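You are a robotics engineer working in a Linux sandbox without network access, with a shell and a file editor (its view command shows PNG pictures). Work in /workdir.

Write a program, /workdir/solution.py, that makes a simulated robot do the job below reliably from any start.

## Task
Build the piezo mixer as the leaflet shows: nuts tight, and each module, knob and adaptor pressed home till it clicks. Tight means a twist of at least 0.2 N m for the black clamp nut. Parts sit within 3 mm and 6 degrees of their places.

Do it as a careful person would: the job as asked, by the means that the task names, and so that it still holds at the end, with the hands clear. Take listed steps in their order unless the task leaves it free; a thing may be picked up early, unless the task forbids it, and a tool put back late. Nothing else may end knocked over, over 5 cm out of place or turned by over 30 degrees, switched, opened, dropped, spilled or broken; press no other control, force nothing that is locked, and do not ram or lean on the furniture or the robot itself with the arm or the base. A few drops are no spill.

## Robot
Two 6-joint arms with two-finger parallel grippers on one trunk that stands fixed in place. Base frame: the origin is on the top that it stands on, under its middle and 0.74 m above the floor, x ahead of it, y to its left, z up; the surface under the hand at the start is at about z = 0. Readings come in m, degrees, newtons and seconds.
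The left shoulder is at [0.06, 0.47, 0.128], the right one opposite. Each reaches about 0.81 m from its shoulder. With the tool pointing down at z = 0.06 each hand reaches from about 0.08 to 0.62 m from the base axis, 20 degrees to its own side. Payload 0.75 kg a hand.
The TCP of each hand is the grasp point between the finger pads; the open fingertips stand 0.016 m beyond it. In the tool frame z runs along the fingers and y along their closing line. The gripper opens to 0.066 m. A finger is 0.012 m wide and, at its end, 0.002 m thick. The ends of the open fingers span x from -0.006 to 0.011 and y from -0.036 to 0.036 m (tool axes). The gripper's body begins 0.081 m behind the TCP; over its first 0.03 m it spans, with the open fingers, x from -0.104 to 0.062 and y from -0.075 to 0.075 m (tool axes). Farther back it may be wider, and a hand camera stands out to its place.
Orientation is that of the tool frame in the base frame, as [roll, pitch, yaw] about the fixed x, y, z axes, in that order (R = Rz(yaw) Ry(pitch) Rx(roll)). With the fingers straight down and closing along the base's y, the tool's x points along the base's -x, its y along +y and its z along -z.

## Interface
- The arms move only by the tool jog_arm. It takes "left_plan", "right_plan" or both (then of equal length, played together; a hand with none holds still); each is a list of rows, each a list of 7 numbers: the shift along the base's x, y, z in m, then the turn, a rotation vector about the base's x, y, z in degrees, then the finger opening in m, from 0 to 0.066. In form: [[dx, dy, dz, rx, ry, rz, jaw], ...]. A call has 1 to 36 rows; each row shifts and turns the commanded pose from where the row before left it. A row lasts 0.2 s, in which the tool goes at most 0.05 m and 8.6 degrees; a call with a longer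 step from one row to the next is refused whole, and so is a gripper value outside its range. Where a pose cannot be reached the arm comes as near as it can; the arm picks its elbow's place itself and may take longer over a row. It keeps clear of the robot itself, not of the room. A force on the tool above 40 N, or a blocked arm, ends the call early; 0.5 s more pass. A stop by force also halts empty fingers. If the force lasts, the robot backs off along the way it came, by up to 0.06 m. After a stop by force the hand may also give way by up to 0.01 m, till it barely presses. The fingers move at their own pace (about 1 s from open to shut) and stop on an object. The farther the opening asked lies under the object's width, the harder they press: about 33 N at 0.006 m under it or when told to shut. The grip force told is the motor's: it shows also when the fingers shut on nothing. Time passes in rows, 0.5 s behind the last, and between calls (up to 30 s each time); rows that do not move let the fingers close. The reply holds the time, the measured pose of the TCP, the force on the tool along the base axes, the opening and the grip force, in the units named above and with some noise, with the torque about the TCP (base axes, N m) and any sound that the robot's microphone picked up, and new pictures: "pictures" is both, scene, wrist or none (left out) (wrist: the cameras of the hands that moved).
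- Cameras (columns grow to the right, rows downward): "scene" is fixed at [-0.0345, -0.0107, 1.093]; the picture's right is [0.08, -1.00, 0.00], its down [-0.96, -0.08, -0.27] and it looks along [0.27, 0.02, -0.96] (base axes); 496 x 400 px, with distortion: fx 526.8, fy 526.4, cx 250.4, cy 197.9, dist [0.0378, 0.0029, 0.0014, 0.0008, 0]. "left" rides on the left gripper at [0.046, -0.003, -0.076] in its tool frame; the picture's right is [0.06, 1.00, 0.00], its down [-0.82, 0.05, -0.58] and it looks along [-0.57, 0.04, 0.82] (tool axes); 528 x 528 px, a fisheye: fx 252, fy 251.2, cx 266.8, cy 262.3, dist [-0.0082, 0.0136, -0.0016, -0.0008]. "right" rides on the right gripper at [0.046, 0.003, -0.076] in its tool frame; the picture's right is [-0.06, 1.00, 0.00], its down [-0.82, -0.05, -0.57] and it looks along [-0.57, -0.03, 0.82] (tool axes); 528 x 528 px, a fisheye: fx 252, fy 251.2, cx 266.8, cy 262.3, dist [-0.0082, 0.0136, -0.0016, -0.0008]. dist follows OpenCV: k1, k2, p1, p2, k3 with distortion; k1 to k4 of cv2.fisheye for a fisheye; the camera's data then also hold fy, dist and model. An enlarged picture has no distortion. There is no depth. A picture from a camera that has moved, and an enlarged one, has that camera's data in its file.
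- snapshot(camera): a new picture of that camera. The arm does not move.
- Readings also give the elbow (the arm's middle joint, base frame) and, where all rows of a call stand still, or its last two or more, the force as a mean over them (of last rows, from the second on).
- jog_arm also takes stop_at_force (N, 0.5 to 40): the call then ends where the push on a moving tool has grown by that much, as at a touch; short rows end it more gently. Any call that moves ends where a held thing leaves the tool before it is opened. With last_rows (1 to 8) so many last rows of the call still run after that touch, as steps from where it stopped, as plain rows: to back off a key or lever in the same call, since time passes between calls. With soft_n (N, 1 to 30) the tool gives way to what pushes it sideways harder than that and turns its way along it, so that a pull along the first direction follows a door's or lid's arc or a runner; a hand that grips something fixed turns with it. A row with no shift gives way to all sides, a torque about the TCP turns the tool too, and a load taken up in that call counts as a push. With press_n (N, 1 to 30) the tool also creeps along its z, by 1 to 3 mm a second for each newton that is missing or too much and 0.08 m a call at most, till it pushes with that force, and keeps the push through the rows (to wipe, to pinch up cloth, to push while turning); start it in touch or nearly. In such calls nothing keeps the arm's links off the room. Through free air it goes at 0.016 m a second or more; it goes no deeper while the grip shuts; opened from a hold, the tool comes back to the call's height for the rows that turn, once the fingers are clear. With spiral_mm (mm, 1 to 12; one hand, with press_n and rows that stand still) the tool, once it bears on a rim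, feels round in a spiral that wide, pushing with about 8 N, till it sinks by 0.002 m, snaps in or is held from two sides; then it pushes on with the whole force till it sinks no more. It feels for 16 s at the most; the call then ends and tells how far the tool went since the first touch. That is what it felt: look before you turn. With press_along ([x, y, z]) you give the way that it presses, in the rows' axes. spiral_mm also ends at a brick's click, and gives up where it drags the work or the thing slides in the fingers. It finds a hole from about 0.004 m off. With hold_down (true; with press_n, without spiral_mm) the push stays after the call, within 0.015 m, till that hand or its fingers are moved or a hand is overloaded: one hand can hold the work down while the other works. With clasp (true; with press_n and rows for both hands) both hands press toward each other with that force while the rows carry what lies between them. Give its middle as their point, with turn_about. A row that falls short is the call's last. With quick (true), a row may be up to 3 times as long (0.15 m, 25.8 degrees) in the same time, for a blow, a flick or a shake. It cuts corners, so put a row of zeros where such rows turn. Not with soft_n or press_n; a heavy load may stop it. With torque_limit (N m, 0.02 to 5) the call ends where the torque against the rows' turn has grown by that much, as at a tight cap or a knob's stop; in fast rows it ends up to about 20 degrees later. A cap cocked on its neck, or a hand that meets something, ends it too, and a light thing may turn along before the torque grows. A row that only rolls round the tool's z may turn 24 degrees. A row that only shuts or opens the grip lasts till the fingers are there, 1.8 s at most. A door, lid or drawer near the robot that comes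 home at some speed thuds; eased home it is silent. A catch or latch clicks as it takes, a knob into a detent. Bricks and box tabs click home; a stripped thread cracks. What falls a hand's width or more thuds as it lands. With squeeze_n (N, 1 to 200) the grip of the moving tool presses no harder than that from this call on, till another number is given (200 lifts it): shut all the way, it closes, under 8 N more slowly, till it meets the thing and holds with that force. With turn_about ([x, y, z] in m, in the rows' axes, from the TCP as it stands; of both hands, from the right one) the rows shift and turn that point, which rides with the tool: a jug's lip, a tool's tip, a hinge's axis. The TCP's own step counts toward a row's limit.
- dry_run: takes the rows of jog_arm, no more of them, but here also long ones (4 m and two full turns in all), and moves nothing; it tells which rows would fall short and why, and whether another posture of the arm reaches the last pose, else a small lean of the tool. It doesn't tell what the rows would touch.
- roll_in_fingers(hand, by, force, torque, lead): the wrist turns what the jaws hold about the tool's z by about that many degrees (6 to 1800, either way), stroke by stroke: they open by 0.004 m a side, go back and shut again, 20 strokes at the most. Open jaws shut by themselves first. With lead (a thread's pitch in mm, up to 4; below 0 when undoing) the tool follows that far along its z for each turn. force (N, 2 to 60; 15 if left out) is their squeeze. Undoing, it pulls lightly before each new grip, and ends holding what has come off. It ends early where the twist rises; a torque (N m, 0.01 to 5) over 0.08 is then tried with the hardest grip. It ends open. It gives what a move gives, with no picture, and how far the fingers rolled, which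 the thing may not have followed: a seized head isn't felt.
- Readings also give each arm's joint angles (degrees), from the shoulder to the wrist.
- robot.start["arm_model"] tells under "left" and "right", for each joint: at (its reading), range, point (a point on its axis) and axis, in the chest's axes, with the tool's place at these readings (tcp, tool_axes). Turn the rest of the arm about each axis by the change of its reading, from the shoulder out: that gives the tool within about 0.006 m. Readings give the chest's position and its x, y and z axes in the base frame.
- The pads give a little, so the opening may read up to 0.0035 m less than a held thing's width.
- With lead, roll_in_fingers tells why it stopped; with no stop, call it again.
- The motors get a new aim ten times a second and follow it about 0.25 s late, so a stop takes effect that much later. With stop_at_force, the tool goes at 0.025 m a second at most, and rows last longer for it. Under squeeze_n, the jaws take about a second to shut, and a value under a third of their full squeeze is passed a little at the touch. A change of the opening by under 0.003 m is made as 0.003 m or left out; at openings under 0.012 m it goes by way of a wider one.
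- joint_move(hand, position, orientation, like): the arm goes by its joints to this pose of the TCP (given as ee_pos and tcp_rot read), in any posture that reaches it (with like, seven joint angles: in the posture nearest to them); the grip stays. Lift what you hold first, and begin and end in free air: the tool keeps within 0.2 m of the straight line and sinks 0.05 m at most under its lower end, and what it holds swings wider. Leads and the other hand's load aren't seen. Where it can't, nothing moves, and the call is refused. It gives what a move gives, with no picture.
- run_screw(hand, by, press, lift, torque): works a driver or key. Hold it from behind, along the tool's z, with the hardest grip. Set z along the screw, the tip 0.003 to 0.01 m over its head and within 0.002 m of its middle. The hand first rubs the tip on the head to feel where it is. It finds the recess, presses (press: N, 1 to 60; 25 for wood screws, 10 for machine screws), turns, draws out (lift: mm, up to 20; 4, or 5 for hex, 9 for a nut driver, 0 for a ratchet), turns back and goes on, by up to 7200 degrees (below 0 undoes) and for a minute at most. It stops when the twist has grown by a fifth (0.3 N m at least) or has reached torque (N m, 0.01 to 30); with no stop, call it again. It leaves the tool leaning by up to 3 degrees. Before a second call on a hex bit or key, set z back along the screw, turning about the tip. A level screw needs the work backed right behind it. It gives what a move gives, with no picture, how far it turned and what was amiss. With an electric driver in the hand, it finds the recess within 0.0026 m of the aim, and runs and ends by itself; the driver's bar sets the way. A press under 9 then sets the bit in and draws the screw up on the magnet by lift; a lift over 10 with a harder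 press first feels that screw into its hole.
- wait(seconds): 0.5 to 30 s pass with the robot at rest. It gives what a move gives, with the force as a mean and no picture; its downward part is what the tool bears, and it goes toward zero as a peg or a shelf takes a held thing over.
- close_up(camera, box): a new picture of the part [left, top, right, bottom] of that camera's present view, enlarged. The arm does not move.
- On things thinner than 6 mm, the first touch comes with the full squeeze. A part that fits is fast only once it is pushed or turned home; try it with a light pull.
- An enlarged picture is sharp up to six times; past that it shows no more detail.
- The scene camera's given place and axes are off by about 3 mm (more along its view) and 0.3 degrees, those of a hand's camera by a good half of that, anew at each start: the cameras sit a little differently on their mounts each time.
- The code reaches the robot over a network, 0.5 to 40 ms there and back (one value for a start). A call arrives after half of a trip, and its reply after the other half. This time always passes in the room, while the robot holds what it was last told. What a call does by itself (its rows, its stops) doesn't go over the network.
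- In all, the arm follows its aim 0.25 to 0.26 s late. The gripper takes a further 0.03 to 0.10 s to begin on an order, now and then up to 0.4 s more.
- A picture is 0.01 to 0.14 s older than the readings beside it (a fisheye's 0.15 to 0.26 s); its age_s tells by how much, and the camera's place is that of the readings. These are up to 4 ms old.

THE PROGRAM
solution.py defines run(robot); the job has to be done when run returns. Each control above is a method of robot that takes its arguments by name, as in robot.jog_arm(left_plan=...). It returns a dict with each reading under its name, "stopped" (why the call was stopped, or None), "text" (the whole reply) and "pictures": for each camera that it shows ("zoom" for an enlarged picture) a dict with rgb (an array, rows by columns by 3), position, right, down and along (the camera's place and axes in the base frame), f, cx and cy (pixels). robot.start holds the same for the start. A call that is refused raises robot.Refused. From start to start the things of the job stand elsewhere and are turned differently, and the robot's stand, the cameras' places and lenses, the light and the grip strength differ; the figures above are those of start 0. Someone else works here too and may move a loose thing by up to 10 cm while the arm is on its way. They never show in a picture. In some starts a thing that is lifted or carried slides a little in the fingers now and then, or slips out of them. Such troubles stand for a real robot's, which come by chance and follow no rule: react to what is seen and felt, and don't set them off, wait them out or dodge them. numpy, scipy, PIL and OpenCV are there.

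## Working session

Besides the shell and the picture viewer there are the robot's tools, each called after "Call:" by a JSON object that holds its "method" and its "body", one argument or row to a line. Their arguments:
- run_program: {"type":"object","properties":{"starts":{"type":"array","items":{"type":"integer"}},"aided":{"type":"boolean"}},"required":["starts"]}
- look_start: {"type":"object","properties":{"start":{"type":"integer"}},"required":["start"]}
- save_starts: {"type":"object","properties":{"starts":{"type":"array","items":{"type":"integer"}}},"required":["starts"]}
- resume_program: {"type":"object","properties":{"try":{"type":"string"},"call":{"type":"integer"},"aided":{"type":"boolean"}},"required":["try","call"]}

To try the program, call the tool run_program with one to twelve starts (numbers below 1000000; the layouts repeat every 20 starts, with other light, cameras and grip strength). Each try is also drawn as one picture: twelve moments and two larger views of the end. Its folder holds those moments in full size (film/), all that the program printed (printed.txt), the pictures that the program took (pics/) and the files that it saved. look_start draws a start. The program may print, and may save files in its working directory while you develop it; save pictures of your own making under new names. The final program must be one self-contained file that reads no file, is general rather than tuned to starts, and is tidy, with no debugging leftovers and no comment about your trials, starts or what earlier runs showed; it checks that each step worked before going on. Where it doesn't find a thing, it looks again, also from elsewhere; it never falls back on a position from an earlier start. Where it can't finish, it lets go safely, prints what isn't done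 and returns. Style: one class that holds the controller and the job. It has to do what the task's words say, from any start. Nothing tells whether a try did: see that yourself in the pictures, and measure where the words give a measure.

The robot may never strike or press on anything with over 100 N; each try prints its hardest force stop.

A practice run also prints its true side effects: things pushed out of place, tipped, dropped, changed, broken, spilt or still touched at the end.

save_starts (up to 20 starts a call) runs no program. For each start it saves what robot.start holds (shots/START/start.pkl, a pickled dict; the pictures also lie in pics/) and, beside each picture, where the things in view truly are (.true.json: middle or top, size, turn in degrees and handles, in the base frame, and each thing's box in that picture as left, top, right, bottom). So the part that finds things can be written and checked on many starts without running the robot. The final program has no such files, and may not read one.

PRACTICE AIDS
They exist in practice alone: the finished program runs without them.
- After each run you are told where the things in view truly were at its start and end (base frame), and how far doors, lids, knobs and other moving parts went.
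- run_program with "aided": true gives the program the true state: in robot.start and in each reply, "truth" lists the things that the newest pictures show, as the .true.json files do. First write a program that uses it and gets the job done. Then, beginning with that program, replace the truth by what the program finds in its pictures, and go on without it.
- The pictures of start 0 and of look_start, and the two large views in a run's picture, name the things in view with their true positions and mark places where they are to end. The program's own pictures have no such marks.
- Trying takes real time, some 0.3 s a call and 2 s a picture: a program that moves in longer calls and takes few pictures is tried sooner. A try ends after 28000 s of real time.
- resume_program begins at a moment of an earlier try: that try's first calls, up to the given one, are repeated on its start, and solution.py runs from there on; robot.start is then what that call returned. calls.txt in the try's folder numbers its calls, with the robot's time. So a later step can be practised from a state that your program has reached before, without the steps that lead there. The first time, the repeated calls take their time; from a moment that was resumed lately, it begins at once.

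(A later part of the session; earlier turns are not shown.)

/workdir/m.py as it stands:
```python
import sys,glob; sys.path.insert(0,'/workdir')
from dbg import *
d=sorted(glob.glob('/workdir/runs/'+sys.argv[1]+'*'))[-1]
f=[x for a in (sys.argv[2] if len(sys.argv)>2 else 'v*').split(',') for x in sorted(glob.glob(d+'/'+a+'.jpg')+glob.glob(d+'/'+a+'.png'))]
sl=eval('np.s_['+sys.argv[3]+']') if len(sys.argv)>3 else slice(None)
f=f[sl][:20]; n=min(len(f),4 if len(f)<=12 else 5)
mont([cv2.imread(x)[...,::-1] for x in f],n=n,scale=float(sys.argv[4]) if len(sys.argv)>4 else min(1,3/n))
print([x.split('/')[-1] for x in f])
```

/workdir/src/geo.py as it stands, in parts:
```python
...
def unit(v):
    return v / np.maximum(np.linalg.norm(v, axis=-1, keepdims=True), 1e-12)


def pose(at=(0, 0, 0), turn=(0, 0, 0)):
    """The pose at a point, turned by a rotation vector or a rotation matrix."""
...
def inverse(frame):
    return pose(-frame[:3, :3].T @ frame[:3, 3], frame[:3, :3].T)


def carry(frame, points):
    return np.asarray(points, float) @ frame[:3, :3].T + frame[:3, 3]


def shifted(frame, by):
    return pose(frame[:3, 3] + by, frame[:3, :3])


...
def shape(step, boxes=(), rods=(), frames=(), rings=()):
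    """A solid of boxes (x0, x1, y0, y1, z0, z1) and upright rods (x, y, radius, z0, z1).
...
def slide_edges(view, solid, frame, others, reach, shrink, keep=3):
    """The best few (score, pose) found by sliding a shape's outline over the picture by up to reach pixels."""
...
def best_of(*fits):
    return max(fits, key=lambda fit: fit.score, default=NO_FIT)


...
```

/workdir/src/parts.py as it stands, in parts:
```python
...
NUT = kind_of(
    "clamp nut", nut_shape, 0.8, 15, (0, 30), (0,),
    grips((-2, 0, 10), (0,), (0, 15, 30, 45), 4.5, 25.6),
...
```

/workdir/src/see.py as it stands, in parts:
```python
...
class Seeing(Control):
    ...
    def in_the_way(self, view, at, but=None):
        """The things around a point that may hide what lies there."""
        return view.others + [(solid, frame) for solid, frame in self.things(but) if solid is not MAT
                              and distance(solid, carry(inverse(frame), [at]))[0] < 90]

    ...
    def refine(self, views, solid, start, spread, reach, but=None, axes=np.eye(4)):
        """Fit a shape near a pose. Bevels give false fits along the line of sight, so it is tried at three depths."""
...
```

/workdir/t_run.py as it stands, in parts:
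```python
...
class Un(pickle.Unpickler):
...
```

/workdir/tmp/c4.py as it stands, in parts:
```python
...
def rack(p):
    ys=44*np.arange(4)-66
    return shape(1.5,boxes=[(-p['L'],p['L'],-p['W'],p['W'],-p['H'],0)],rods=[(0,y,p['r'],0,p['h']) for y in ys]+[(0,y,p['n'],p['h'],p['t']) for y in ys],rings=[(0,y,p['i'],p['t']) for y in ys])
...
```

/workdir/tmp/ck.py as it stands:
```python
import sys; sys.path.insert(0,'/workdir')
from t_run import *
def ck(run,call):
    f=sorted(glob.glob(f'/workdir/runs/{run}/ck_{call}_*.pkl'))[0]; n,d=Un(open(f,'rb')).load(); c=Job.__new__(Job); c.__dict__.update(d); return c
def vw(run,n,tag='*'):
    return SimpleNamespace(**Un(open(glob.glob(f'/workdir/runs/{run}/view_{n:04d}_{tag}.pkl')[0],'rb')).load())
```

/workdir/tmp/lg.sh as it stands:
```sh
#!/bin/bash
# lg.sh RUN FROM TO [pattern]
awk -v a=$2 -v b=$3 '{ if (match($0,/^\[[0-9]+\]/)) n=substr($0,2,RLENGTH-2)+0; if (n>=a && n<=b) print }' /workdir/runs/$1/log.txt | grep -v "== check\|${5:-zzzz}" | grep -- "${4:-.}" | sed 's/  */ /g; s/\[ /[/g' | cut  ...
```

View /workdir/tmp/m.png

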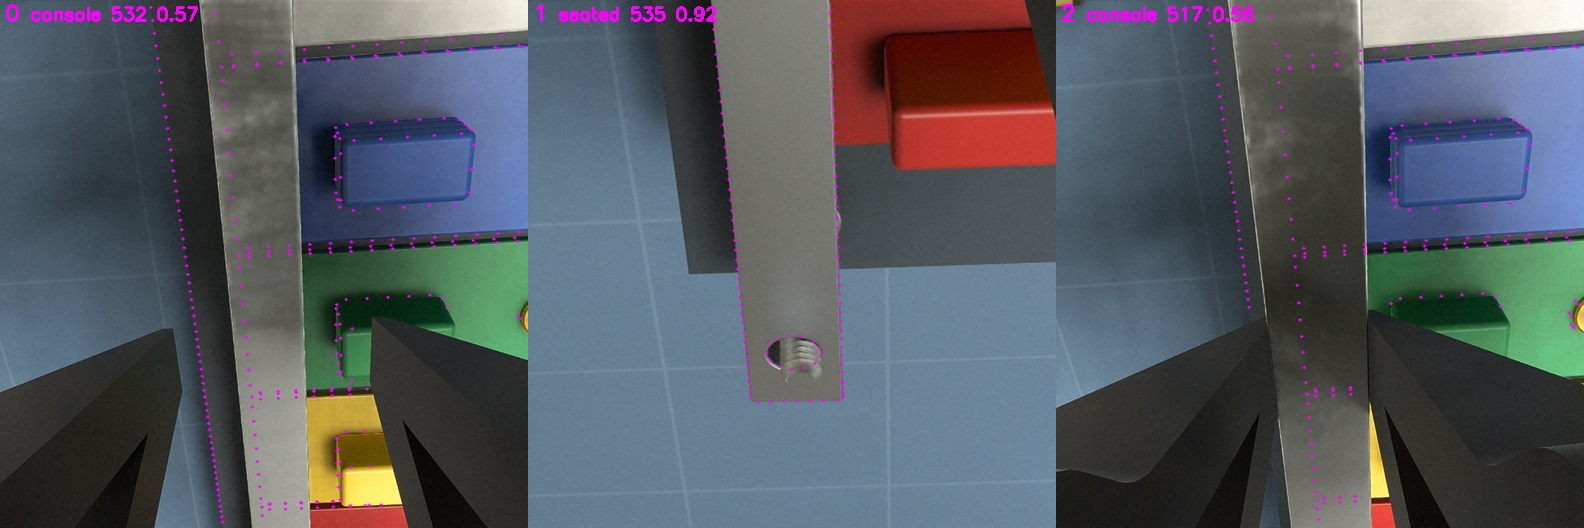

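```bash
cd /workdir; W=140 tmp/lg.sh 038_start207 0 2000 . "console\|look\|both" | grep -B9 -A3 "Trying" | sed 's/clamp nut //; s/tilt.*d \[[^]]*\]//' | cut -c1-140 | head -70
```

```text
[527] shut [-0.14 0.12 -0.68 -0.08 -0.33 0. ] F [-0.6 0.2 0.5] gap 24.6
[528] twist 0.24 F [-0.7 -1.3 0. ] gap 24.6
[529] twist 0.28 F [-0.8 -1.3 0.7] gap 24.6
[530] twist 0.39 F [0.6 -0.9 0. ] gap 24.6
[531] twist 0.22 F [-0.9 -2.6 -0.4] gap 24.6
[532] twist 0.26 F [-2.5 -4.5 -0.2] gap 24.2
[533] twist 0.07 F [1.6 -2.4 4.9] gap 23.0
[534] twist 0.15 F [0.6 -4. 1.7] gap 21.5
[535] jog_arm {'torque_limit': 0.15} stopped in row 8 (right hand): the held thing left the tool; the commanded pose is now the measured one
Trying again: the right hand stopped: stopped in row 8 (right hand): the held thing left the tool; the commanded pose is now the measured on
[537] move right w25.6 tilt 0->0 cost 12 right
[540] near 0.76/64 [434.1 -94.3 60.5] 
[543] at [0.66 -0.67 0.58 -0.13 -0.03 0.09] F [-0.3 -1.2 1.5] gap 40.2
[545] shut [1.04 -0.31 2.36 -0.35 0.16 0.08] F [0.1 0.5 1.3] gap 24.6
[547] held 0.64/30 [427.8 -89.7 97.8]  0.34/5 0.64/30
[547] move right w25.6 tilt 1->9 cost 27 [148.8 9.5 0.2] tilt 0 yaw 165
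[548] jog_arm {} stops so far: 1 | stopped in row 16 (right hand): the arm was blocked; the commanded pose is now the measured one
Trying again: the right hand stopped: stopped in row 16 (right hand): the arm was blocked; the commanded pose is now the measured one.
[549] move right w25.6 tilt 6->9 cost 27 [313.3 -240.8 9.1] tilt 0 yaw 120
[550] jog_arm {} stops so far: 2 | stopped in row 10 (right hand): the arm was blocked; the commanded pose is now the measured one
Trying again: the right hand stopped: stopped in row 10 (right hand): the arm was blocked; the commanded pose is now the measured one.
[551] jog_arm {} stops so far: 2 | stopped in row 5 (right hand): the held thing left the tool; the commanded pose is now the measured one
Trying again: the slipped out of the right hand.
[557] socket 0.66/34 [390.4 -86. 60.1] 
[557] move right w25.6 tilt 0->0 cost 12 right
[560] near 0.76/50 [390.1 -85.4 58.4] 
```

```bash
cd /workdir; W=140 tmp/lg.sh 038_start208 0 2000 . "console\|look\|both" | grep -B6 -A1 "Trying" | sed 's/clamp nut //; s/tilt.*d \[[^]]*\]//' | cut -c1-140 | head -60; for s in 200 205 206 207 208 213 214 215 219 202 211; do echo $s $(grep " twist \|home.*True" runs/038_start$s/log.txt | awk '/twist/{printf "%s ", $3; t=1} /home/{if(t) printf "| "; t=0}'); done
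```

```text
[450] move yellow module right w23.6 tilt 45->33 cost 26 [99.3 140.2 26.7] tilt 0 yaw 0
[454] near yellow module 0.73/199 [96. -217.1 16.4] 
[457] at [-0.92 0.17 -0.67 -0.08 0.27 -0.17] F [-0.9 0.9 1.7] gap 37.2
[459] shut [-1.13 0.17 -0.45 -0.12 0.27 -0.03] F [-1.5 0.3 3.2] gap 23.2
[461] held yellow module 0.66/123 [93.4 -216.4 66.5]  0.66/123 0.66/122
[461] move yellow module right w23.6 tilt 45->34 cost 25 [99.3 140.2 26.7] tilt 0 yaw 0
Trying again: the right hand has no free way.
[461] move yellow module right w23.6 tilt 45->34 cost 25 [99.3 140. 26.7] tilt 0 yaw 30
[465] held yellow module 0.85/255 [97.9 138.4 74.3]  0.85/255 0.85/257
[473] down [100.74 141.71 27.01] F [-0.1 1.1 5.1] gap 23.2
[475] move yellow module left w23.6 tilt 0->0 cost 12 yellow
[481] near yellow module 0.08/0 [103.8 139.8 22.5] 
Trying again: the module is not where it had been.
[485] hunt 0.00/0 d 
--
[832] twist 0.26 F [-2.2 2.6 1.6] gap 24.3
[833] twist 0.4 F [-0.3 -0.1 0.7] gap 24.3
[834] twist 0.28 F [-0.1 3.5 0.2] gap 25.1
[835] twist 0.14 F [-0.4 3.2 -0.2] gap 24.7
[836] twist 0.3 F [-1.2 3.8 0.8] gap 24.3
[837] jog_arm {'torque_limit': 0.15} stopped in row 15 (left hand): the held thing left the tool; the commanded pose is now the measured one
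Trying again: the left hand stopped: stopped in row 15 (left hand): the held thing left the tool; the commanded pose is now the measured one
[839] move left w25.6 tilt 0->0 cost 12 left
[842] near 0.22/2 [378.5 66.1 68.3] 
Trying again: the is not where it had been.
[848] socket 0.75/54 [382.5 60.7 59.1] 
--
[879] twist 0.43 F [1.6 -1.2 0.3] gap 24.3
[880] twist 0.1 F [3.6 -6.3 2.7] gap 24.3
[881] twist 0.26 F [5.3 -8.5 1.8] gap 23.9
[882] twist -0.06 F [3.3 -10.1 6.2] gap 22.8
[883] twist 0.15 F [-0.2 -5.2 3.5] gap 21.7
[884] jog_arm {'torque_limit': 0.15} stopped in row 7 (left hand): the held thing left the tool; the commanded pose is now the measured one
Trying again: the left hand stopped: stopped in row 7 (left hand): the held thing left the tool; the commanded pose is now the measured one.
[886] move left w25.6 tilt 0->0 cost 12 left
[889] near 0.80/72 [389.4 59.3 60.7] 
[894] at [0.65 -0.61 0.49 -0.03 -0.08 0.09] F [1.6 -1.6 2.8] gap 39.9
[896] shut [0.49 -0.19 0.79 -0.03 -0.08 0.09] F [2. -4.3 3. ] gap 25.1
[898] held 0.56/21 [378.5 53.3 101.1]  0.45/12 0.56/21
[898] move left w25.6 tilt 1->1 cost 14 left
[899] jog_arm {} stopped in row 7 (left hand): the held thing left the tool; the commanded pose is now the measured one
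Trying again: the slipped out of the left hand.
[905] socket 0.68/38 [388.9 60.3 59.1] 
200 0.3 0.4 0.47 |
205 0.32 0.44 | 0.31 0.36 |
206 0.32 0.44 | 0.22 0.36 0.39 |
207 0.24 0.28 0.39 0.22 0.26 0.07 0.15 0.38 0.31 | 0.19 0.14 0.34 0.32 |
208 0.15 0.22 0.4 0.31 | 0.27 0.1 0.26 0.4 0.28 0.14 0.3 0.19 0.43 0.1 0.26 -0.06 0.15 0.14 0.43 0.31 |
213 0.41 0.35 | 0.23 0.28 0.39 0.5 |
214 0.28 0.34 0.49 | 0.43 0.57 |
215 0.38 0.24 0.22 0.44 | 0.17 0.28 0.38 0.46 |
219 0.28 0.38 0.43 | 0.32 0.42 |
202 0.22 0.35 0.39 | 0.33 0.2 0.15 0.44 |
211 0.26 0.31 0.38 | 0.23 0.36 0.39 |
```

```bash
cd /workdir; W=170 tmp/lg.sh 038_start214 0 2000 . "look\|both" | grep -B14 -A8 -m1 "Trying" | sed 's/adaptor //' | cut -c1-160; tail -4 runs/038_start214/log.txt | cut -c1-200; ls runs/038_start214/v* | tail -12 | tr '\n' ' '
```

```text
[1015] in [-0.69 -0.51 -0.38 -0.31 -0.15 -0. ] F [0.4 -0.6 1.8] gap 12.6
[1016] deep [-1.59 -0.64 -5.58 -0.38 -0.56 0.06] F [0.6 -0.5 6.2] gap 12.6
[1019] jog_arm {} heard: snap
[1021] eased [0.28 -0.32 -16. ] F [-2.6 3.5 4.2] gap 12.6
[1021] home [-0.04 -0.38 0.42 0.39 0.23 -119.96] F [-2.6 3.5 4.2] gap 12.6 True
[1024] console 0.66 [0.04 -0.12 0.48 0.06 0.18 0.11]
[1025] seated 0.81/58 [267.4 13.2 49.6] tilt 1 yaw -1 d [-0.25 -0.08 1.41 -0.89 -0.19 120.08] [-0.04 -0.01 1.35 -0.24 0.19 0. ] [0. 0. 0. 0.]
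[1025] move left w13.8 tilt 0->1 cost 12 IN 2
[1028] near 0.65/25 [197.7 31.9 27.4] tilt 1 yaw -94 d [2.21 0.66 -9.4 -0.25 0.82 0.01]
[1032] at [0.43 -0.03 0.64 0.32 0.06 -0.08] F [0.4 -2.1 2.3] gap 27.5
[1034] shut [1.12 -0.06 0.59 0.11 0.25 -0.09] F [-0.8 3. 0.1] gap 12.6
[1036] held 0.40/6 [195.3 30.7 71.5] tilt 1 yaw -94 d [1.19 -1.4 -5.54 0.66 -2.3 0. ] 0.33/3 0.40/6
[1036] move left w13.8 tilt 1->0 cost 12 IN 2
[1038] held 0.37/4 [266.2 48.2 100.3] tilt 1 yaw 29 d [-1.43 -0.11 0.11 0.09 -0. -0. ] 0.37/4 0.35/5
Trying again: the is not to be seen in the fingers.
[1038] move left w13.8 tilt 0->0 cost 12 IN 2
[1040] held 0.40/6 [266.7 48.2 101.4] tilt 1 yaw -150 d [1.4 -0.92 0.5 -0.46 0.32 -0. ] 0.32/3 0.40/6
Trying again: the is not to be seen in the fingers.
Trying again: there is no place for the adaptor.
Trying again: there is no place for the adaptor.
Trying again: there is no place for the adaptor.
Trying again: there is no place for the adaptor.
Trying again: there is no place for the adaptor.
Trying again: there is no place for the adaptor.
Giving up: a adaptor would not go on.
[1052] down [267.1   49.26  62.92] F [ 0.8 -1.7 14.2] gap 12.6
Not done: adaptor (IN 2)
runs/038_start214/view_0977_held.pkl runs/038_start214/view_0981_held.pkl runs/038_start214/view_0995_seated.pkl runs/038_start214/view_0998_near.pkl runs/038_start214/view_1006_held.pkl runs/038_start214/view_1008_held.pkl runs/038_start214/view_1012_held.pkl runs/038_start214/view_1025_seated.pkl runs/038_start214/view_1028_near.pkl runs/038_start214/view_1036_held.pkl runs/038_start214/view_1038_held.pkl runs/038_start214/view_1040_held.pkl 
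```

```bash
cd /workdir; python m.py 038_start214 'v1028*,v1036*,v1038*,v0998*' :4 0.7; for s in 205 206 207 208 213 214 215 219 202 211; do echo $s $(grep "near adaptor" runs/038_start$s/log.txt | sed 's/  */ /g; s/\[ /[/g; s/ *\]/]/g' | awk '{print $4, "z" $7, "d", $13,$14,$15 " |"}' ); done
```

```text
['v1028_near.jpg', 'v1036_held.jpg', 'v1038_held.jpg', 'v0998_near.jpg']
205 0.83/53 z35.6] d [-0.96 -1.03 -1.08 | 0.80/55 z50.4] d [0.64 0.14 -0.02 | 0.80/50 z36.5] d [-0.58 -0.4 -0.16 | 0.84/62 z37.9] d [-0.97 -0.55 1.29 | 0.82/54 z35.4] d [-1.06 -0.62 -1.24 |
206 0.85/53 z36.4] d [0.85 -1.04 -1.32 | 0.48/12 z46.3] d [1.71 -1.16 8.51 | 0.79/55 z38.1] d [0.08 0.41 1.25 | 0.85/57 z36.1] d [-0.99 0.73 0.52 | 0.84/56 z36.] d [0.94 -0.52 -0.76 |
207 0.79/45 z37.5] d [-0.01 -0.46 -0.5 | 0.80/46 z35.7] d [1.2 0.49 -2.35 | 0.81/47 z34.7] d [1.04 1.3 -3.3 | 0.81/49 z36.8] d [0.37 0.23 -1.17 |
208 0.84/57 z36.6] d [0.71 -0.09 -1.22 | 0.84/55 z35.9] d [0.62 -0.11 -1.9 | 0.83/51 z37.4] d [-0.14 -0.61 -0.39 | 0.86/54 z35.8] d [-0.04 0.17 -1.97 |
213 0.85/55 z35.8] d [1.35 -0.07 -1.34 | 0.85/53 z35.2] d [2.8 1.17 -1.89 | 0.84/51 z35.8] d [0.64 0.37 -1.29 | 0.37/5 z37.4] d [0.9 1.05 0.34 | 0.35/4 z34.5] d [-2.27 -0.64 3.5 | 0.84/58 z35.3] d [-1.09 1.92 -0.39 |
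214 0.86/60 z36.] d [-1.73 0.71 -0.85 | 0.85/55 z37.1] d [0.53 0.08 0.32 | 0.61/24 z41.3] d [-1.12 -0.38 4.48 | 0.65/25 z27.4] d [2.21 0.66 -9.4 |
215 0.79/43 z34.8] d [-0.58 0.73 -1.43 | 0.81/48 z35.6] d [-0.63 -0.25 -0.6 | 0.74/46 z37.3] d [0.17 -0.24 1.05 | 0.79/55 z37.4] d [0.35 -0.1 1.13 |
219 0.81/49 z34.3] d [2.31 -1.19 -3.54 | 0.83/53 z34.4] d [2.31 -1.22 -3.47 | 0.84/57 z35.3] d [2.25 -1.29 -2.53 | 0.83/53 z34.6] d [2.39 -0.66 -3.29 |
202 0.84/54 z35.8] d [-0.06 0.1 -0.21 | 0.83/56 z35.1] d [0.05 -0.08 -0.88 | 0.83/49 z34.6] d [0.5 0.56 -1.42 | 0.79/43 z35.1] d [0.13 0.5 -0.85 |
211 0.85/62 z36.4] d [0.35 -0.05 -0.48 | 0.85/61 z36.] d [2.41 -0.54 -0.91 | 0.85/55 z36.1] d [0.04 0.12 -0.82 | 0.86/59 z35.9] d [2.26 0.32 -0.98 |
```

View /workdir/tmp/m.png

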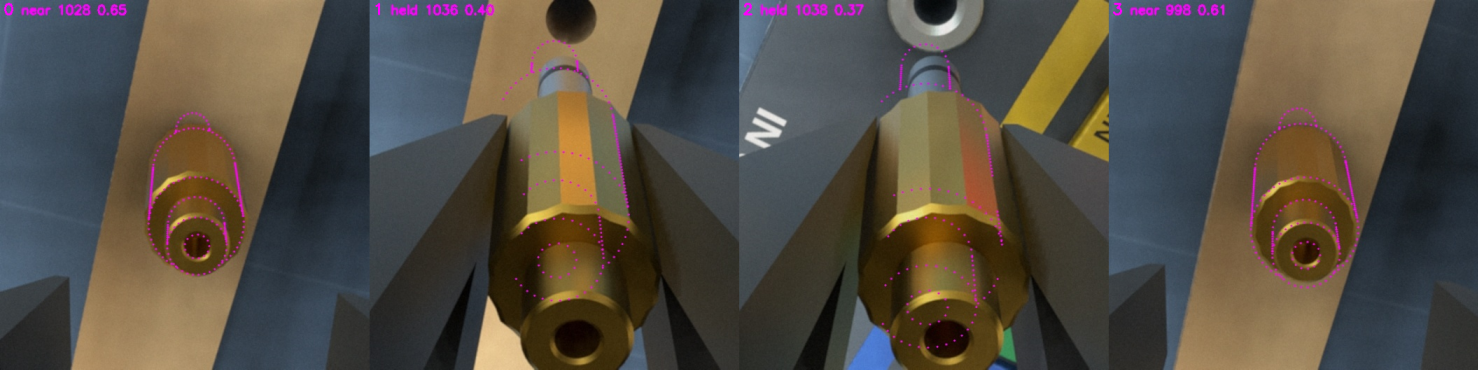

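```bash
cd /workdir; sed -n 175,422p src/geo.py
```

```text
def clearance(balls, things, least=30.0):
    """The smallest gap between balls (x, y, z, radius) and (shape, pose) pairs, if it is under the least so far."""
    for solid, frame in things:
        points = (balls[:, :3] - frame[:3, 3]) @ frame[:3, :3]
        near = np.maximum(solid.low - points, points - solid.high).max(axis=1) - balls[:, 3] < max(least, 0)
        if near.any():
            least = min(least, (distance(solid, points[near]) - balls[near, 3]).min())
    return least


def cast(solid, eye, directions, shrink=0.0):
    """For each piece of a shape and each ray from the eye: how many direction lengths away it is hit."""
    d = np.where(np.abs(directions) < 1e-9, 1e-9, directions)
    hits = []
    for box in solid.boxes:
        a, b = (box[:, 0] + shrink - eye) / d, (box[:, 1] - shrink - eye) / d
        near, far = np.minimum(a, b).max(axis=1), np.maximum(a, b).min(axis=1)
        hits.append(np.where((near < far) & (near > 0), near, np.inf))
    for x, y, radius, z0, z1 in solid.rods:
        away = eye[:2] - (x, y)
        square = (d[:, :2] ** 2).sum(axis=1)
        middle = -(d[:, :2] @ away) / square
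        half = np.sqrt(np.maximum(middle ** 2 - (away @ away - (radius - shrink) ** 2) / square, 0))
        a, b = (z0 + shrink - eye[2]) / d[:, 2], (z1 - shrink - eye[2]) / d[:, 2]
        near, far = np.maximum(middle - half, np.minimum(a, b)), np.minimum(middle + half, np.maximum(a, b))
        hits.append(np.where((near < far) & (near > 0), near, np.inf))
    return np.array(hits)


def covered(others, points, shrink=0.0):
    """Which points of the camera's frame lie behind one of the (shape, pose in that frame) pairs."""
    result = np.zeros(len(points), bool)
    for solid, frame in others:
        middle = carry(frame, solid.middle)
        nearest = np.clip(points @ middle / (points * points).sum(axis=1), 0, 1)[:, None] * points
        near = np.linalg.norm(nearest - middle, axis=1) < solid.radius + 2 * abs(shrink)
        if near.any():
            result[near] |= cast(solid, inverse(frame)[:3, 3], points[near] @ frame[:3, :3], shrink).min(axis=0) < 1
    return result


def visible_edges(view, solid, frame, others=()):
    """The edge samples that the camera sees of a shape whose pose in the camera's frame is given."""
    eye = inverse(frame)[:3, 3]
    edges = [solid.edges]
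    for x, y, radius, z0, z1 in solid.rods:
        away = eye[:2] - (x, y)
        if np.linalg.norm(away) > 1.2 * radius:
            spread = np.arccos(radius / np.linalg.norm(away))
            for angle in np.arctan2(away[1], away[0]) + np.array([-spread, spread]):
                foot = (x + radius * np.cos(angle), y + radius * np.sin(angle))
                edges.append(line_points((*foot, z0), (*foot, z1), solid.step))
    edges = np.vstack(edges)
    edges = edges[in_picture(view, project(view, carry(frame, edges[:, :3])))]
    edges = edges[cast(solid, eye, edges[:, :3] - eye, 0.03).min(axis=0) > 1]
    return edges[~covered(others, carry(frame, edges[:, :3]), -1.0)]


def free_mask(view, things, margin):
    """Which pixels of a picture show none of the (shape, pose) pairs, each grown by a margin."""
    width, height = view.size // 3
    pixels = np.dstack(np.meshgrid(np.arange(width), np.arange(height))).reshape(-1, 2) * 3 + 1
    points = 1000 * rays(view, pixels)
    back = inverse(view.pose)
    free = in_picture(view, pixels) & (points[:, 2] > 580)
    free[free] = ~covered([(s, back @ f) for s, f in things], points[free], -margin)
    return cv2.resize(free.reshape(height, width).astype(np.float32), tuple(view.size.tolist()))


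def edge_pixels(view, frame, edges):
    """Pixels and image normals of edge samples."""
    pixels = project(view, carry(frame, edges[:, :3]))
    along = unit(project(view, carry(frame, edges[:, :3] + 0.1 * edges[:, 3:])) - pixels)
    return pixels, along[:, ::-1] * (1, -1)


# ---------------------------------------------------------------- fitting shapes to pictures

def solitude(frame, edges, cell):
    """Weights under which edge samples that fall on one another in the picture count only once."""
    cells = np.floor(unit(carry(frame, edges[:, :3]))[:, :2] * np.linalg.norm(carry(frame, edges[0, :3])) / cell) @ (1, 1e4)
    _, which, count = np.unique(cells, return_inverse=True, return_counts=True)
    return 1 / count[which]


def find_edges(view, pixels, normals, reach):
    """How far along each normal the picture's edge lies, and how clear it is (0 to 1)."""
    steps = np.arange(-np.ceil(reach) - 2, np.ceil(reach) + 3)
    line = pixels[:, None] + steps[:, None] * normals[:, None]
    along = 1.5 * normals[:, None, ::-1] * (1, -1)
    profile = (sample(view.soft, line) + sample(view.soft, line + along) + sample(view.soft, line - along)) / 3
    slope = np.linalg.norm(profile[:, 2:] - profile[:, :-2], axis=2) / 2
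    before, here, after = slope[:, :-2], slope[:, 1:-1], slope[:, 2:]
    steps = steps[2:-2]
    clear = np.where((here >= before) & (here > after), here ** 2 / (here ** 2 + 16), 0)
    pick = np.arange(len(pixels)), np.argmax(
        clear * (here + 1) ** 0.2 * np.exp(-0.8 * (steps / reach) ** 2), axis=1)
    bend = np.minimum(before[pick] - 2 * here[pick] + after[pick], -1e-6)
    return steps[pick[1]] + np.clip((before[pick] - after[pick]) / (2 * bend), -0.5, 0.5), clear[pick]


def fit_edges(sights, solid, start, spread, reaches=(10, 7, 5, 3.5, 2.5, 2), anchor=None, axes=np.eye(4)):
    """Move a shape until its edges lie on those in the pictures.

    sights are (view, things in the way), all in the frame of start, the shape's pose to begin with.
    spread tells how far the result may be from the anchor, by shift and turn along the axes of a pose.
    The result holds the pose, the share of the visible edges that were found, and a score.
    """
    frame, anchor = start, start if anchor is None else anchor
    axes = np.kron(np.eye(2), axes[:3, :3].T @ start[:3, :3])
    stiffness = axes.T @ np.diag(1 / np.asarray(spread, float) ** 2) @ axes
    for reach in reaches:
        rows = []
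        for view, others in sights:
            back = inverse(view.pose)
            local = back @ frame
            edges = visible_edges(view, solid, local, [(s, back @ f) for s, f in others])
            if len(edges) < 6:
                continue
            pixels, normals = edge_pixels(view, local, edges)
            pull = np.column_stack([((project(view, carry(local, edges[:, :3] + 0.01 * axis)) - pixels)
                                     * normals).sum(axis=1) / 0.01 for axis in (X, Y, Z)])
            noise = np.maximum(0.2 * np.linalg.norm(pull, axis=1), 0.5)
            rows.append(np.column_stack([pull, np.radians(np.cross(edges[:, :3], pull)), noise,
                                         *find_edges(view, pixels, normals, reach),
                                         solitude(local, edges, max(solid.step, 1.5)), normals]))
        if not rows:
            return SimpleNamespace(pose=start, share=0.0, score=0.0)
        table = np.vstack(rows)
        slope, (noise, gap, clear, alone), normals = table[:, :6], table[:, 6:10].T, table[:, 10:]
        drawn = offset(frame, anchor)
        step = np.zeros(6)
        for scale in np.maximum(reach * np.array([0.8, 0.4, 0.25, 0.2]), 0.8):
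            weight = alone * clear / (1 + ((gap - slope @ step) / scale) ** 2) ** 2
            weight *= min(1, 40 * len(rows) / (weight.sum() + 1e-6)) / np.maximum(noise, scale / 2) ** 2
            step = np.linalg.solve(slope.T @ (weight[:, None] * slope) + stiffness,
                                   slope.T @ (weight * gap) + stiffness @ drawn)
        frame = frame @ pose(step[:3], step[3:])
    found = np.minimum(2 * clear, 1) * np.exp(-0.5 * ((gap - slope @ step) / np.maximum(0.8 * noise, 1)) ** 2)
    facing = alone * (normals @ unit(np.array([(1, 0), (1, 1), (0, 1), (-1, 1)], float)).T).T ** 4
    weakest = ((facing @ found + 1) / (facing.sum(axis=1) + 2)).min()
    share = (alone @ found / alone.sum() + weakest) / 2
    return SimpleNamespace(pose=frame, share=share, score=max(solid.step, 1.5) * alone.sum() * share ** 3)


def gradients(image):
    """The products xx, xy and yy of an image's slopes, summed over its colours."""
    gx, gy = (cv2.Sobel(image, cv2.CV_32F, *order, scale=1 / 8) for order in ((1, 0), (0, 1)))
    return (gx * gx).sum(axis=2), (gx * gy).sum(axis=2), (gy * gy).sum(axis=2)


def corner_map(view, mask, size):
    """How strongly edges of more than one direction meet around each pixel, counting those in the mask."""
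    xx, xy, yy = gradients(view.soft)
    weight = mask / (xx + yy + 60)
    xx, xy, yy = (cv2.GaussianBlur(product * weight, (0, 0), size) for product in (xx, xy, yy))
    return (xx + yy) / 2 - np.hypot((xx - yy) / 2, xy)


def ridge_maps(view, shrink):
    """How clearly an edge runs through each pixel of the shrunken picture, for eight directions."""
    if shrink not in view.ridges:
        small = cv2.resize(view.soft, None, fx=1 / shrink, fy=1 / shrink, interpolation=cv2.INTER_AREA)
        xx, xy, yy = gradients(small)
        maps = []
        for angle in np.arange(8) * np.pi / 4:
            lead = np.maximum((xx - yy) * np.float32(np.cos(angle)) + xy * np.float32(2 * np.sin(angle)), 0)
            maps.append(cv2.GaussianBlur(lead / (xx + yy + 25), (0, 0), 0.8))
        view.ridges[shrink] = np.array(maps)
    return view.ridges[shrink]


def slide_edges(view, solid, frame, others, reach, shrink, keep=3):
    """The best few (score, pose) found by sliding a shape's outline over the picture by up to reach pixels."""
    edges = visible_edges(view, solid, frame, others)
    if len(edges) < 6:
        return []
    edges = edges[::1 + len(edges) // 400]
    pixels, normals = edge_pixels(view, frame, edges)
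    span = int(np.ceil(reach / shrink))
    maps = np.pad(ridge_maps(view, shrink), ((0, 0), (span, span + 1), (span, span + 1)))
    cells = np.round((pixels + 0.5) / shrink - 0.5).astype(int)
    bins = np.round(np.arctan2(normals[:, 1], normals[:, 0]) / (np.pi / 8)).astype(int) % 8
    score = np.zeros((2 * span + 1, 2 * span + 1), np.float32)
    weights = solitude(frame, edges, max(solid.step, 3))
    weights = weights / np.sqrt(np.bincount(bins // 2, weights)[bins // 2] + 3)
    for (u, v), direction, weight in zip(cells, bins, (weights / weights.sum()).astype(np.float32)):
        score += weight * maps[direction, v:v + 2 * span + 1, u:u + 2 * span + 1]
    rows, columns = np.nonzero(score == cv2.dilate(score, np.ones((5, 5))))
    middle = pixels.mean(axis=0)
    found = []
    for i in np.argsort(-score[rows, columns])[:keep]:
        before, after = rays(view, [middle, middle + shrink * (np.array([columns[i], rows[i]]) - span)])
        pivot = carry(frame, edges[:, :3]).mean(axis=0)
        moved = pose(turn=unit(np.cross(before, after)) * angle_between(before, after))
        found.append((score[rows[i], columns[i]], shifted(frame, carry(moved, pivot) - pivot)))
    return found


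def painted_pixels(view, solid, frame, pieces, others):
    """The colours of the pixels at which the camera sees certain pieces of a shape."""
    back = inverse(view.pose)
    local = back @ frame
    outline = project(view, carry(local, solid.edges[:, :3]))
    pixels = np.dstack(np.meshgrid(*np.linspace(outline.min(axis=0), outline.max(axis=0), 60).T)).reshape(-1, 2)
    directions = rays(view, pixels)
    hits = cast(solid, inverse(local)[:3, 3], directions @ local[:3, :3], 0.6)
    depth = hits.min(axis=0)
    seen = in_picture(view, pixels) & np.isfinite(depth) & np.isin(hits.argmin(axis=0), pieces)
    seen[seen] = ~covered([(s, back @ f) for s, f in others], directions[seen] * depth[seen, None], -1.5)
    return sample(view.soft, pixels)[seen]


def level(view, frame, like):
    """A pose moved along the camera's line of sight to the height of another."""
    ray = frame[:3, 3] - view.pose[:3, 3]
    return shifted(frame, ray * (like[2, 3] - frame[2, 3]) / min(ray[2], -0.3 * np.linalg.norm(ray)))


NO_FIT = SimpleNamespace(pose=None, share=0.0, score=0.0)


def best_of(*fits):
    return max(fits, key=lambda fit: fit.score, default=NO_FIT)


# ---------------------------------------------------------------- planning

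def cheapest_way(cost, toll):
    """The cheapest chain of moves from rest 0 to rest 1, if each costs a toll and cost[rest, hold] at both ends.

    Gives the total and the (rest, hold) pairs at the ends of the moves, or None.
    """
    left = np.where(np.arange(len(cost)) == 1, 0, np.inf)
    for _ in range(5):
        onward = (cost[1:] + left[1:, None]).min(axis=0)
        left = np.minimum(left, (cost + onward).min(axis=1) + toll)
    if np.isinf(left[0]):
        return None
    rest, ends = 0, []
    while rest != 1:
        hold = (cost[rest] + onward).argmin()
        ends.append((rest, hold))
        rest = 1 + (cost[1:, hold] + left[1:]).argmin()
        ends.append((rest, hold))
    return left[0], ends
```

```bash
cd /workdir; cat > tmp/b1.py <<'E'
import sys; sys.path.insert(0,'/workdir/tmp')
from ck import *
import geo, inspect
def load(run,tag):
    f=sorted(glob.glob(f'/workdir/runs/{run}/ck_*.pkl'))[0]; n,d=Un(open(f,'rb')).load(); c=Job.__new__(Job); c.__dict__.update(d)
    for f in sorted(glob.glob(f'/workdir/runs/{run}/view_*_{tag}.pkl')):
        v=SimpleNamespace(**Un(open(f,'rb')).load()); v.n=int(f.split('_')[-2])
        v.view.soft=soften(v.view.rgb)
        c.console,c.built,c.parts,c.mat=v.console,v.built,v.parts,v.mat
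        yield c,v
E
grep -n "soft" src/geo.py | head -5; sed -n '/^def view_of/,/^def /p' src/geo.py
```

```text
71:        soft=cv2.GaussianBlur(picture["rgb"].astype(np.float32), (0, 0), 0.9),
267:    profile = (sample(view.soft, line) + sample(view.soft, line + along) + sample(view.soft, line - along)) / 3
330:    xx, xy, yy = gradients(view.soft)
339:        small = cv2.resize(view.soft, None, fx=1 / shrink, fy=1 / shrink, interpolation=cv2.INTER_AREA)
387:    return sample(view.soft, pixels)[seen]
def view_of(picture):
    """A picture with its lens and its camera's pose as the robot reads it."""
    axes = np.column_stack([picture["right"], picture["down"], picture["along"]])
    u, _, vt = np.linalg.svd(axes)
    return SimpleNamespace(
        rgb=picture["rgb"],
        soft=cv2.GaussianBlur(picture["rgb"].astype(np.float32), (0, 0), 0.9),
        size=np.array(picture["rgb"].shape[1::-1]),
        focal=np.array([picture["f"], picture.get("fy", picture["f"])]),
        centre=np.array([picture["cx"], picture["cy"]]),
        dist=list(picture["dist"]) if picture.get("model") == "fisheye" else None,
        pose=pose(1000 * np.asarray(picture["position"]), u @ vt),
        ridges={})


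def project(view, points):
```

```bash
cd /workdir; sed -i 's/soften(v.view.rgb)/cv2.GaussianBlur(v.view.rgb.astype(np.float32),(0,0),0.9)/' tmp/b1.py; cat > tmp/b2.py <<'E'
from b1 import *
import time
def scan(self, view, part, frames, reach, keep=4):
    back, solid = inverse(view.pose), part.kind.shape
    ray = carry(frames[0], solid.middle) - view.pose[:3, 3]
    others = [(s, back @ f) for s, f in self.in_the_way(view, frames[0][:3, 3], part)]
    pixels = reach * view.focal[0] / np.linalg.norm(ray)
    found = [item for frame in frames for depth in range(-10, 11, 2) for item in slide_edges(
        view, solid, back @ shifted(frame, depth * unit(ray)), others, pixels, 2, 1)]
    return [view.pose @ frame for _, frame in sorted(found, key=lambda item: -item[0])[:keep]]
def new_near(self, views, part):
    solid = part.kind.shape
    fit = self.refine(views, solid, part.pose, [4, 4, 3, 3, 3, 5], 5, part)
    starts = scan(self, views[-1], part, [part.pose, pose(part.pose[:3, 3], fit.pose[:3, :3])], 8)
    fit = best_of(fit, *(self.refine(views, solid, start, [3, 3, 3, 3, 3, 5], 1.2, part) for start in starts))
    return self.refine(views, solid, fit.pose, [1, 1, 0.7, 0.7, 0.7, 1], 1, part)
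if __name__=='__main__':
  rng=np.random.default_rng(1); T=np.zeros(2); bad=np.zeros(2); N=0
  for run in sys.argv[1:]:
    for c,v in load(run,'near'):
        p=v.part
        if p.kind is BAR or v.fit.share<0.45: continue
        prior=p.pose; res=[]
        for trial in range(2):
            p.pose=prior if not trial else shifted(v.fit.pose@pose(turn=rng.normal(0,1.5,3)),rng.normal(0,2.5,3))
            r=[]
            for i,f in enumerate((Job.fit_near,new_near)):
                t=time.time(); r.append(f(c,[v.view],p)); T[i]+=time.time()-t
            res.append(r)
        best=best_of(v.fit,*res[0],*res[1])
        for trial,r in enumerate(res):
            e=[np.linalg.norm(carry(f.pose,p.kind.shape.middle)-carry(best.pose,p.kind.shape.middle)) for f in r]; N+=1; bad+=np.array(e)>1.8
            if max(e)>1.8: print(run[-3:],v.n,p.kind.name,trial,f'best {best.share:.2f}/{best.score:.0f}',*[f'| {f.share:.2f}/{f.score:.0f} e{x:.1f}' for f,x in zip(r,e)])
  print(N,bad,T/N)
E
cd tmp; (OMP_NUM_THREADS=1 timeout 550 python b2.py 038_start214 038_start206 038_start207 > o1.txt &  OMP_NUM_THREADS=1 timeout 550 python b2.py 038_start213 038_start215 038_start211 > o2.txt; wait); cat o1.txt o2.txt
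```

```text
214 969 adaptor 1 best 0.85/57 | 0.38/5 e5.9 | 0.85/54 e0.2
214 998 adaptor 0 best 0.76/48 | 0.61/24 e3.2 | 0.78/44 e1.2
214 998 adaptor 1 best 0.76/48 | 0.63/24 e4.8 | 0.76/48 e0.0
214 1028 adaptor 0 best 0.66/28 | 0.65/25 e5.0 | 0.67/25 e4.0
214 1028 adaptor 1 best 0.66/28 | 0.65/25 e3.7 | 0.66/28 e0.0
206 213 module 1 best 0.71/121 | 0.32/11 e6.5 | 0.71/121 e0.0
206 638 clamp nut 1 best 0.81/75 | 0.21/1 e14.2 | 0.81/75 e0.0
206 943 adaptor 0 best 0.79/55 | 0.79/55 e0.0 | 0.79/46 e5.0
206 943 adaptor 1 best 0.79/55 | 0.79/47 e1.0 | 0.78/44 e5.1
206 1015 adaptor 1 best 0.84/56 | 0.38/5 e8.5 | 0.83/54 e0.8
207 281 module 1 best 0.77/173 | 0.31/12 e8.2 | 0.77/171 e0.0
207 887 adaptor 1 best 0.79/45 | 0.37/6 e6.3 | 0.68/29 e5.9
207 953 adaptor 1 best 0.82/50 | 0.37/4 e5.4 | 0.64/24 e6.7
126 [11.  5.] [0.26 0.35]
213 324 module 1 best 0.70/107 | 0.40/20 e5.4 | 0.70/107 e0.0
213 969 adaptor 1 best 0.85/57 | 0.33/3 e8.2 | 0.85/57 e0.0
215 283 module 1 best 0.65/95 | 0.42/27 e9.5 | 0.65/95 e0.0
215 384 module 1 best 0.68/169 | 0.31/16 e14.2 | 0.67/166 e0.0
215 910 knob 1 best 0.74/59 | 0.41/11 e5.4 | 0.73/59 e0.1
215 963 adaptor 1 best 0.80/46 | 0.19/1 e9.9 | 0.45/10 e6.0
215 1024 adaptor 1 best 0.74/46 | 0.75/45 e0.1 | 0.80/44 e1.9
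211 929 adaptor 1 best 0.85/62 | 0.51/12 e7.4 | 0.86/58 e0.6
211 967 adaptor 1 best 0.84/62 | 0.40/5 e3.4 | 0.84/62 e0.0
211 1041 adaptor 1 best 0.86/61 | 0.41/8 e8.0 | 0.85/56 e0.5
138 [9. 2.] [0.26 0.34]
```

```bash
cd /workdir/tmp; cat > b3.py <<'E'
from b2 import *
for run,ns in (('038_start214',(1028,998)),('038_start206',(943,)),('038_start207',(887,953)),('038_start215',(963,1024))):
    for c,v in load(run,'near'):
        if v.n not in ns: continue
        p=v.part; view=v.view; out=[]
        ray=unit(p.pose[:3,3]-view.pose[:3,3])
        for d in range(-10,11,2):
            back=inverse(view.pose); others=[(s,back@f) for s,f in c.in_the_way(view,p.pose[:3,3],p)]
            sc,fr=slide_edges(view,p.kind.shape,back@shifted(p.pose,d*ray),others,8*view.focal[0]/130,2,1)[0]
            f=c.refine([view],p.kind.shape,view.pose@fr,[3,3,3,3,3,5],1.2,p)
            out.append(f'{(view.pose@fr)[2,3]:.0f}:{sc:.2f}>{f.pose[2,3]:.1f} {f.share:.2f}/{f.score:.0f}')
        print(run,v.n,'prior z',round(p.pose[2,3],1),'rack',round(c.rack[2,3],1)); print('   ',' | '.join(out))
E
python b3.py
```

```text
038_start214 998 prior z 36.8 rack 36.8
    46:0.34>45.2 0.57/20 | 45:0.40>43.5 0.59/21 | 42:0.44>39.5 0.73/41 | 41:0.53>39.0 0.75/46 | 39:0.59>38.4 0.78/53 | 37:0.62>37.6 0.79/44 | 35:0.61>37.1 0.78/44 | 33:0.56>32.5 0.67/29 | 31:0.59>31.6 0.66/25 | 29:0.61>29.0 0.65/25 | 28:0.61>28.0 0.64/23
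038_start214 1028 prior z 36.8 rack 36.8
    46:0.36>45.9 0.45/10 | 44:0.38>40.4 0.69/35 | 42:0.42>39.3 0.74/44 | 40:0.52>38.7 0.77/49 | 38:0.57>38.2 0.79/54 | 37:0.61>37.3 0.75/38 | 35:0.60>36.6 0.76/40 | 33:0.63>32.0 0.61/20 | 31:0.68>29.9 0.63/22 | 29:0.65>28.5 0.67/25 | 27:0.62>27.9 0.65/24
038_start206 943 prior z 36.8 rack 36.7
    46:0.42>43.1 0.61/25 | 45:0.46>38.5 0.73/42 | 43:0.51>38.0 0.77/48 | 41:0.57>37.8 0.77/49 | 39:0.68>37.2 0.79/49 | 37:0.71>36.6 0.80/46 | 35:0.72>35.9 0.78/42 | 33:0.75>33.3 0.78/45 | 31:0.74>32.3 0.74/38 | 29:0.71>30.3 0.71/33 | 27:0.70>29.3 0.71/32
038_start207 887 prior z 38.0 rack 38.0
    48:0.34>47.1 0.46/10 | 46:0.34>42.7 0.56/20 | 43:0.40>39.1 0.71/34 | 42:0.46>38.4 0.76/41 | 40:0.56>37.9 0.76/45 | 38:0.63>37.5 0.79/45 | 36:0.62>36.9 0.79/44 | 34:0.57>36.3 0.77/43 | 32:0.55>31.5 0.66/26 | 30:0.59>31.0 0.67/27 | 28:0.55>30.1 0.68/29
038_start207 953 prior z 38.0 rack 38.0
    48:0.32>47.1 0.46/11 | 46:0.32>39.3 0.58/19 | 44:0.34>38.0 0.69/31 | 42:0.41>37.5 0.71/34 | 40:0.52>37.1 0.74/37 | 38:0.55>36.5 0.79/45 | 36:0.61>35.9 0.80/46 | 34:0.63>35.4 0.82/49 | 32:0.61>34.5 0.81/46 | 31:0.56>33.8 0.75/39 | 29:0.55>28.9 0.67/27
038_start215 963 prior z 36.2 rack 36.2
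    46:0.35>44.5 0.53/16 | 44:0.41>38.3 0.65/31 | 42:0.45>37.7 0.68/32 | 40:0.51>37.0 0.69/30 | 38:0.60>36.5 0.71/31 | 36:0.66>36.1 0.75/37 | 34:0.65>35.4 0.80/46 | 33:0.66>34.8 0.79/43 | 31:0.65>34.1 0.74/35 | 29:0.65>30.6 0.62/20 | 27:0.62>27.9 0.70/29
038_start215 1024 prior z 36.2 rack 36.2
    46:0.37>44.7 0.53/16 | 44:0.41>39.0 0.64/27 | 42:0.47>38.0 0.70/35 | 40:0.54>37.4 0.74/46 | 38:0.63>37.0 0.74/39 | 36:0.67>36.0 0.79/44 | 34:0.66>35.4 0.78/43 | 33:0.66>33.0 0.74/36 | 31:0.66>32.1 0.74/36 | 29:0.64>27.3 0.72/32 | 27:0.67>26.2 0.73/35
```

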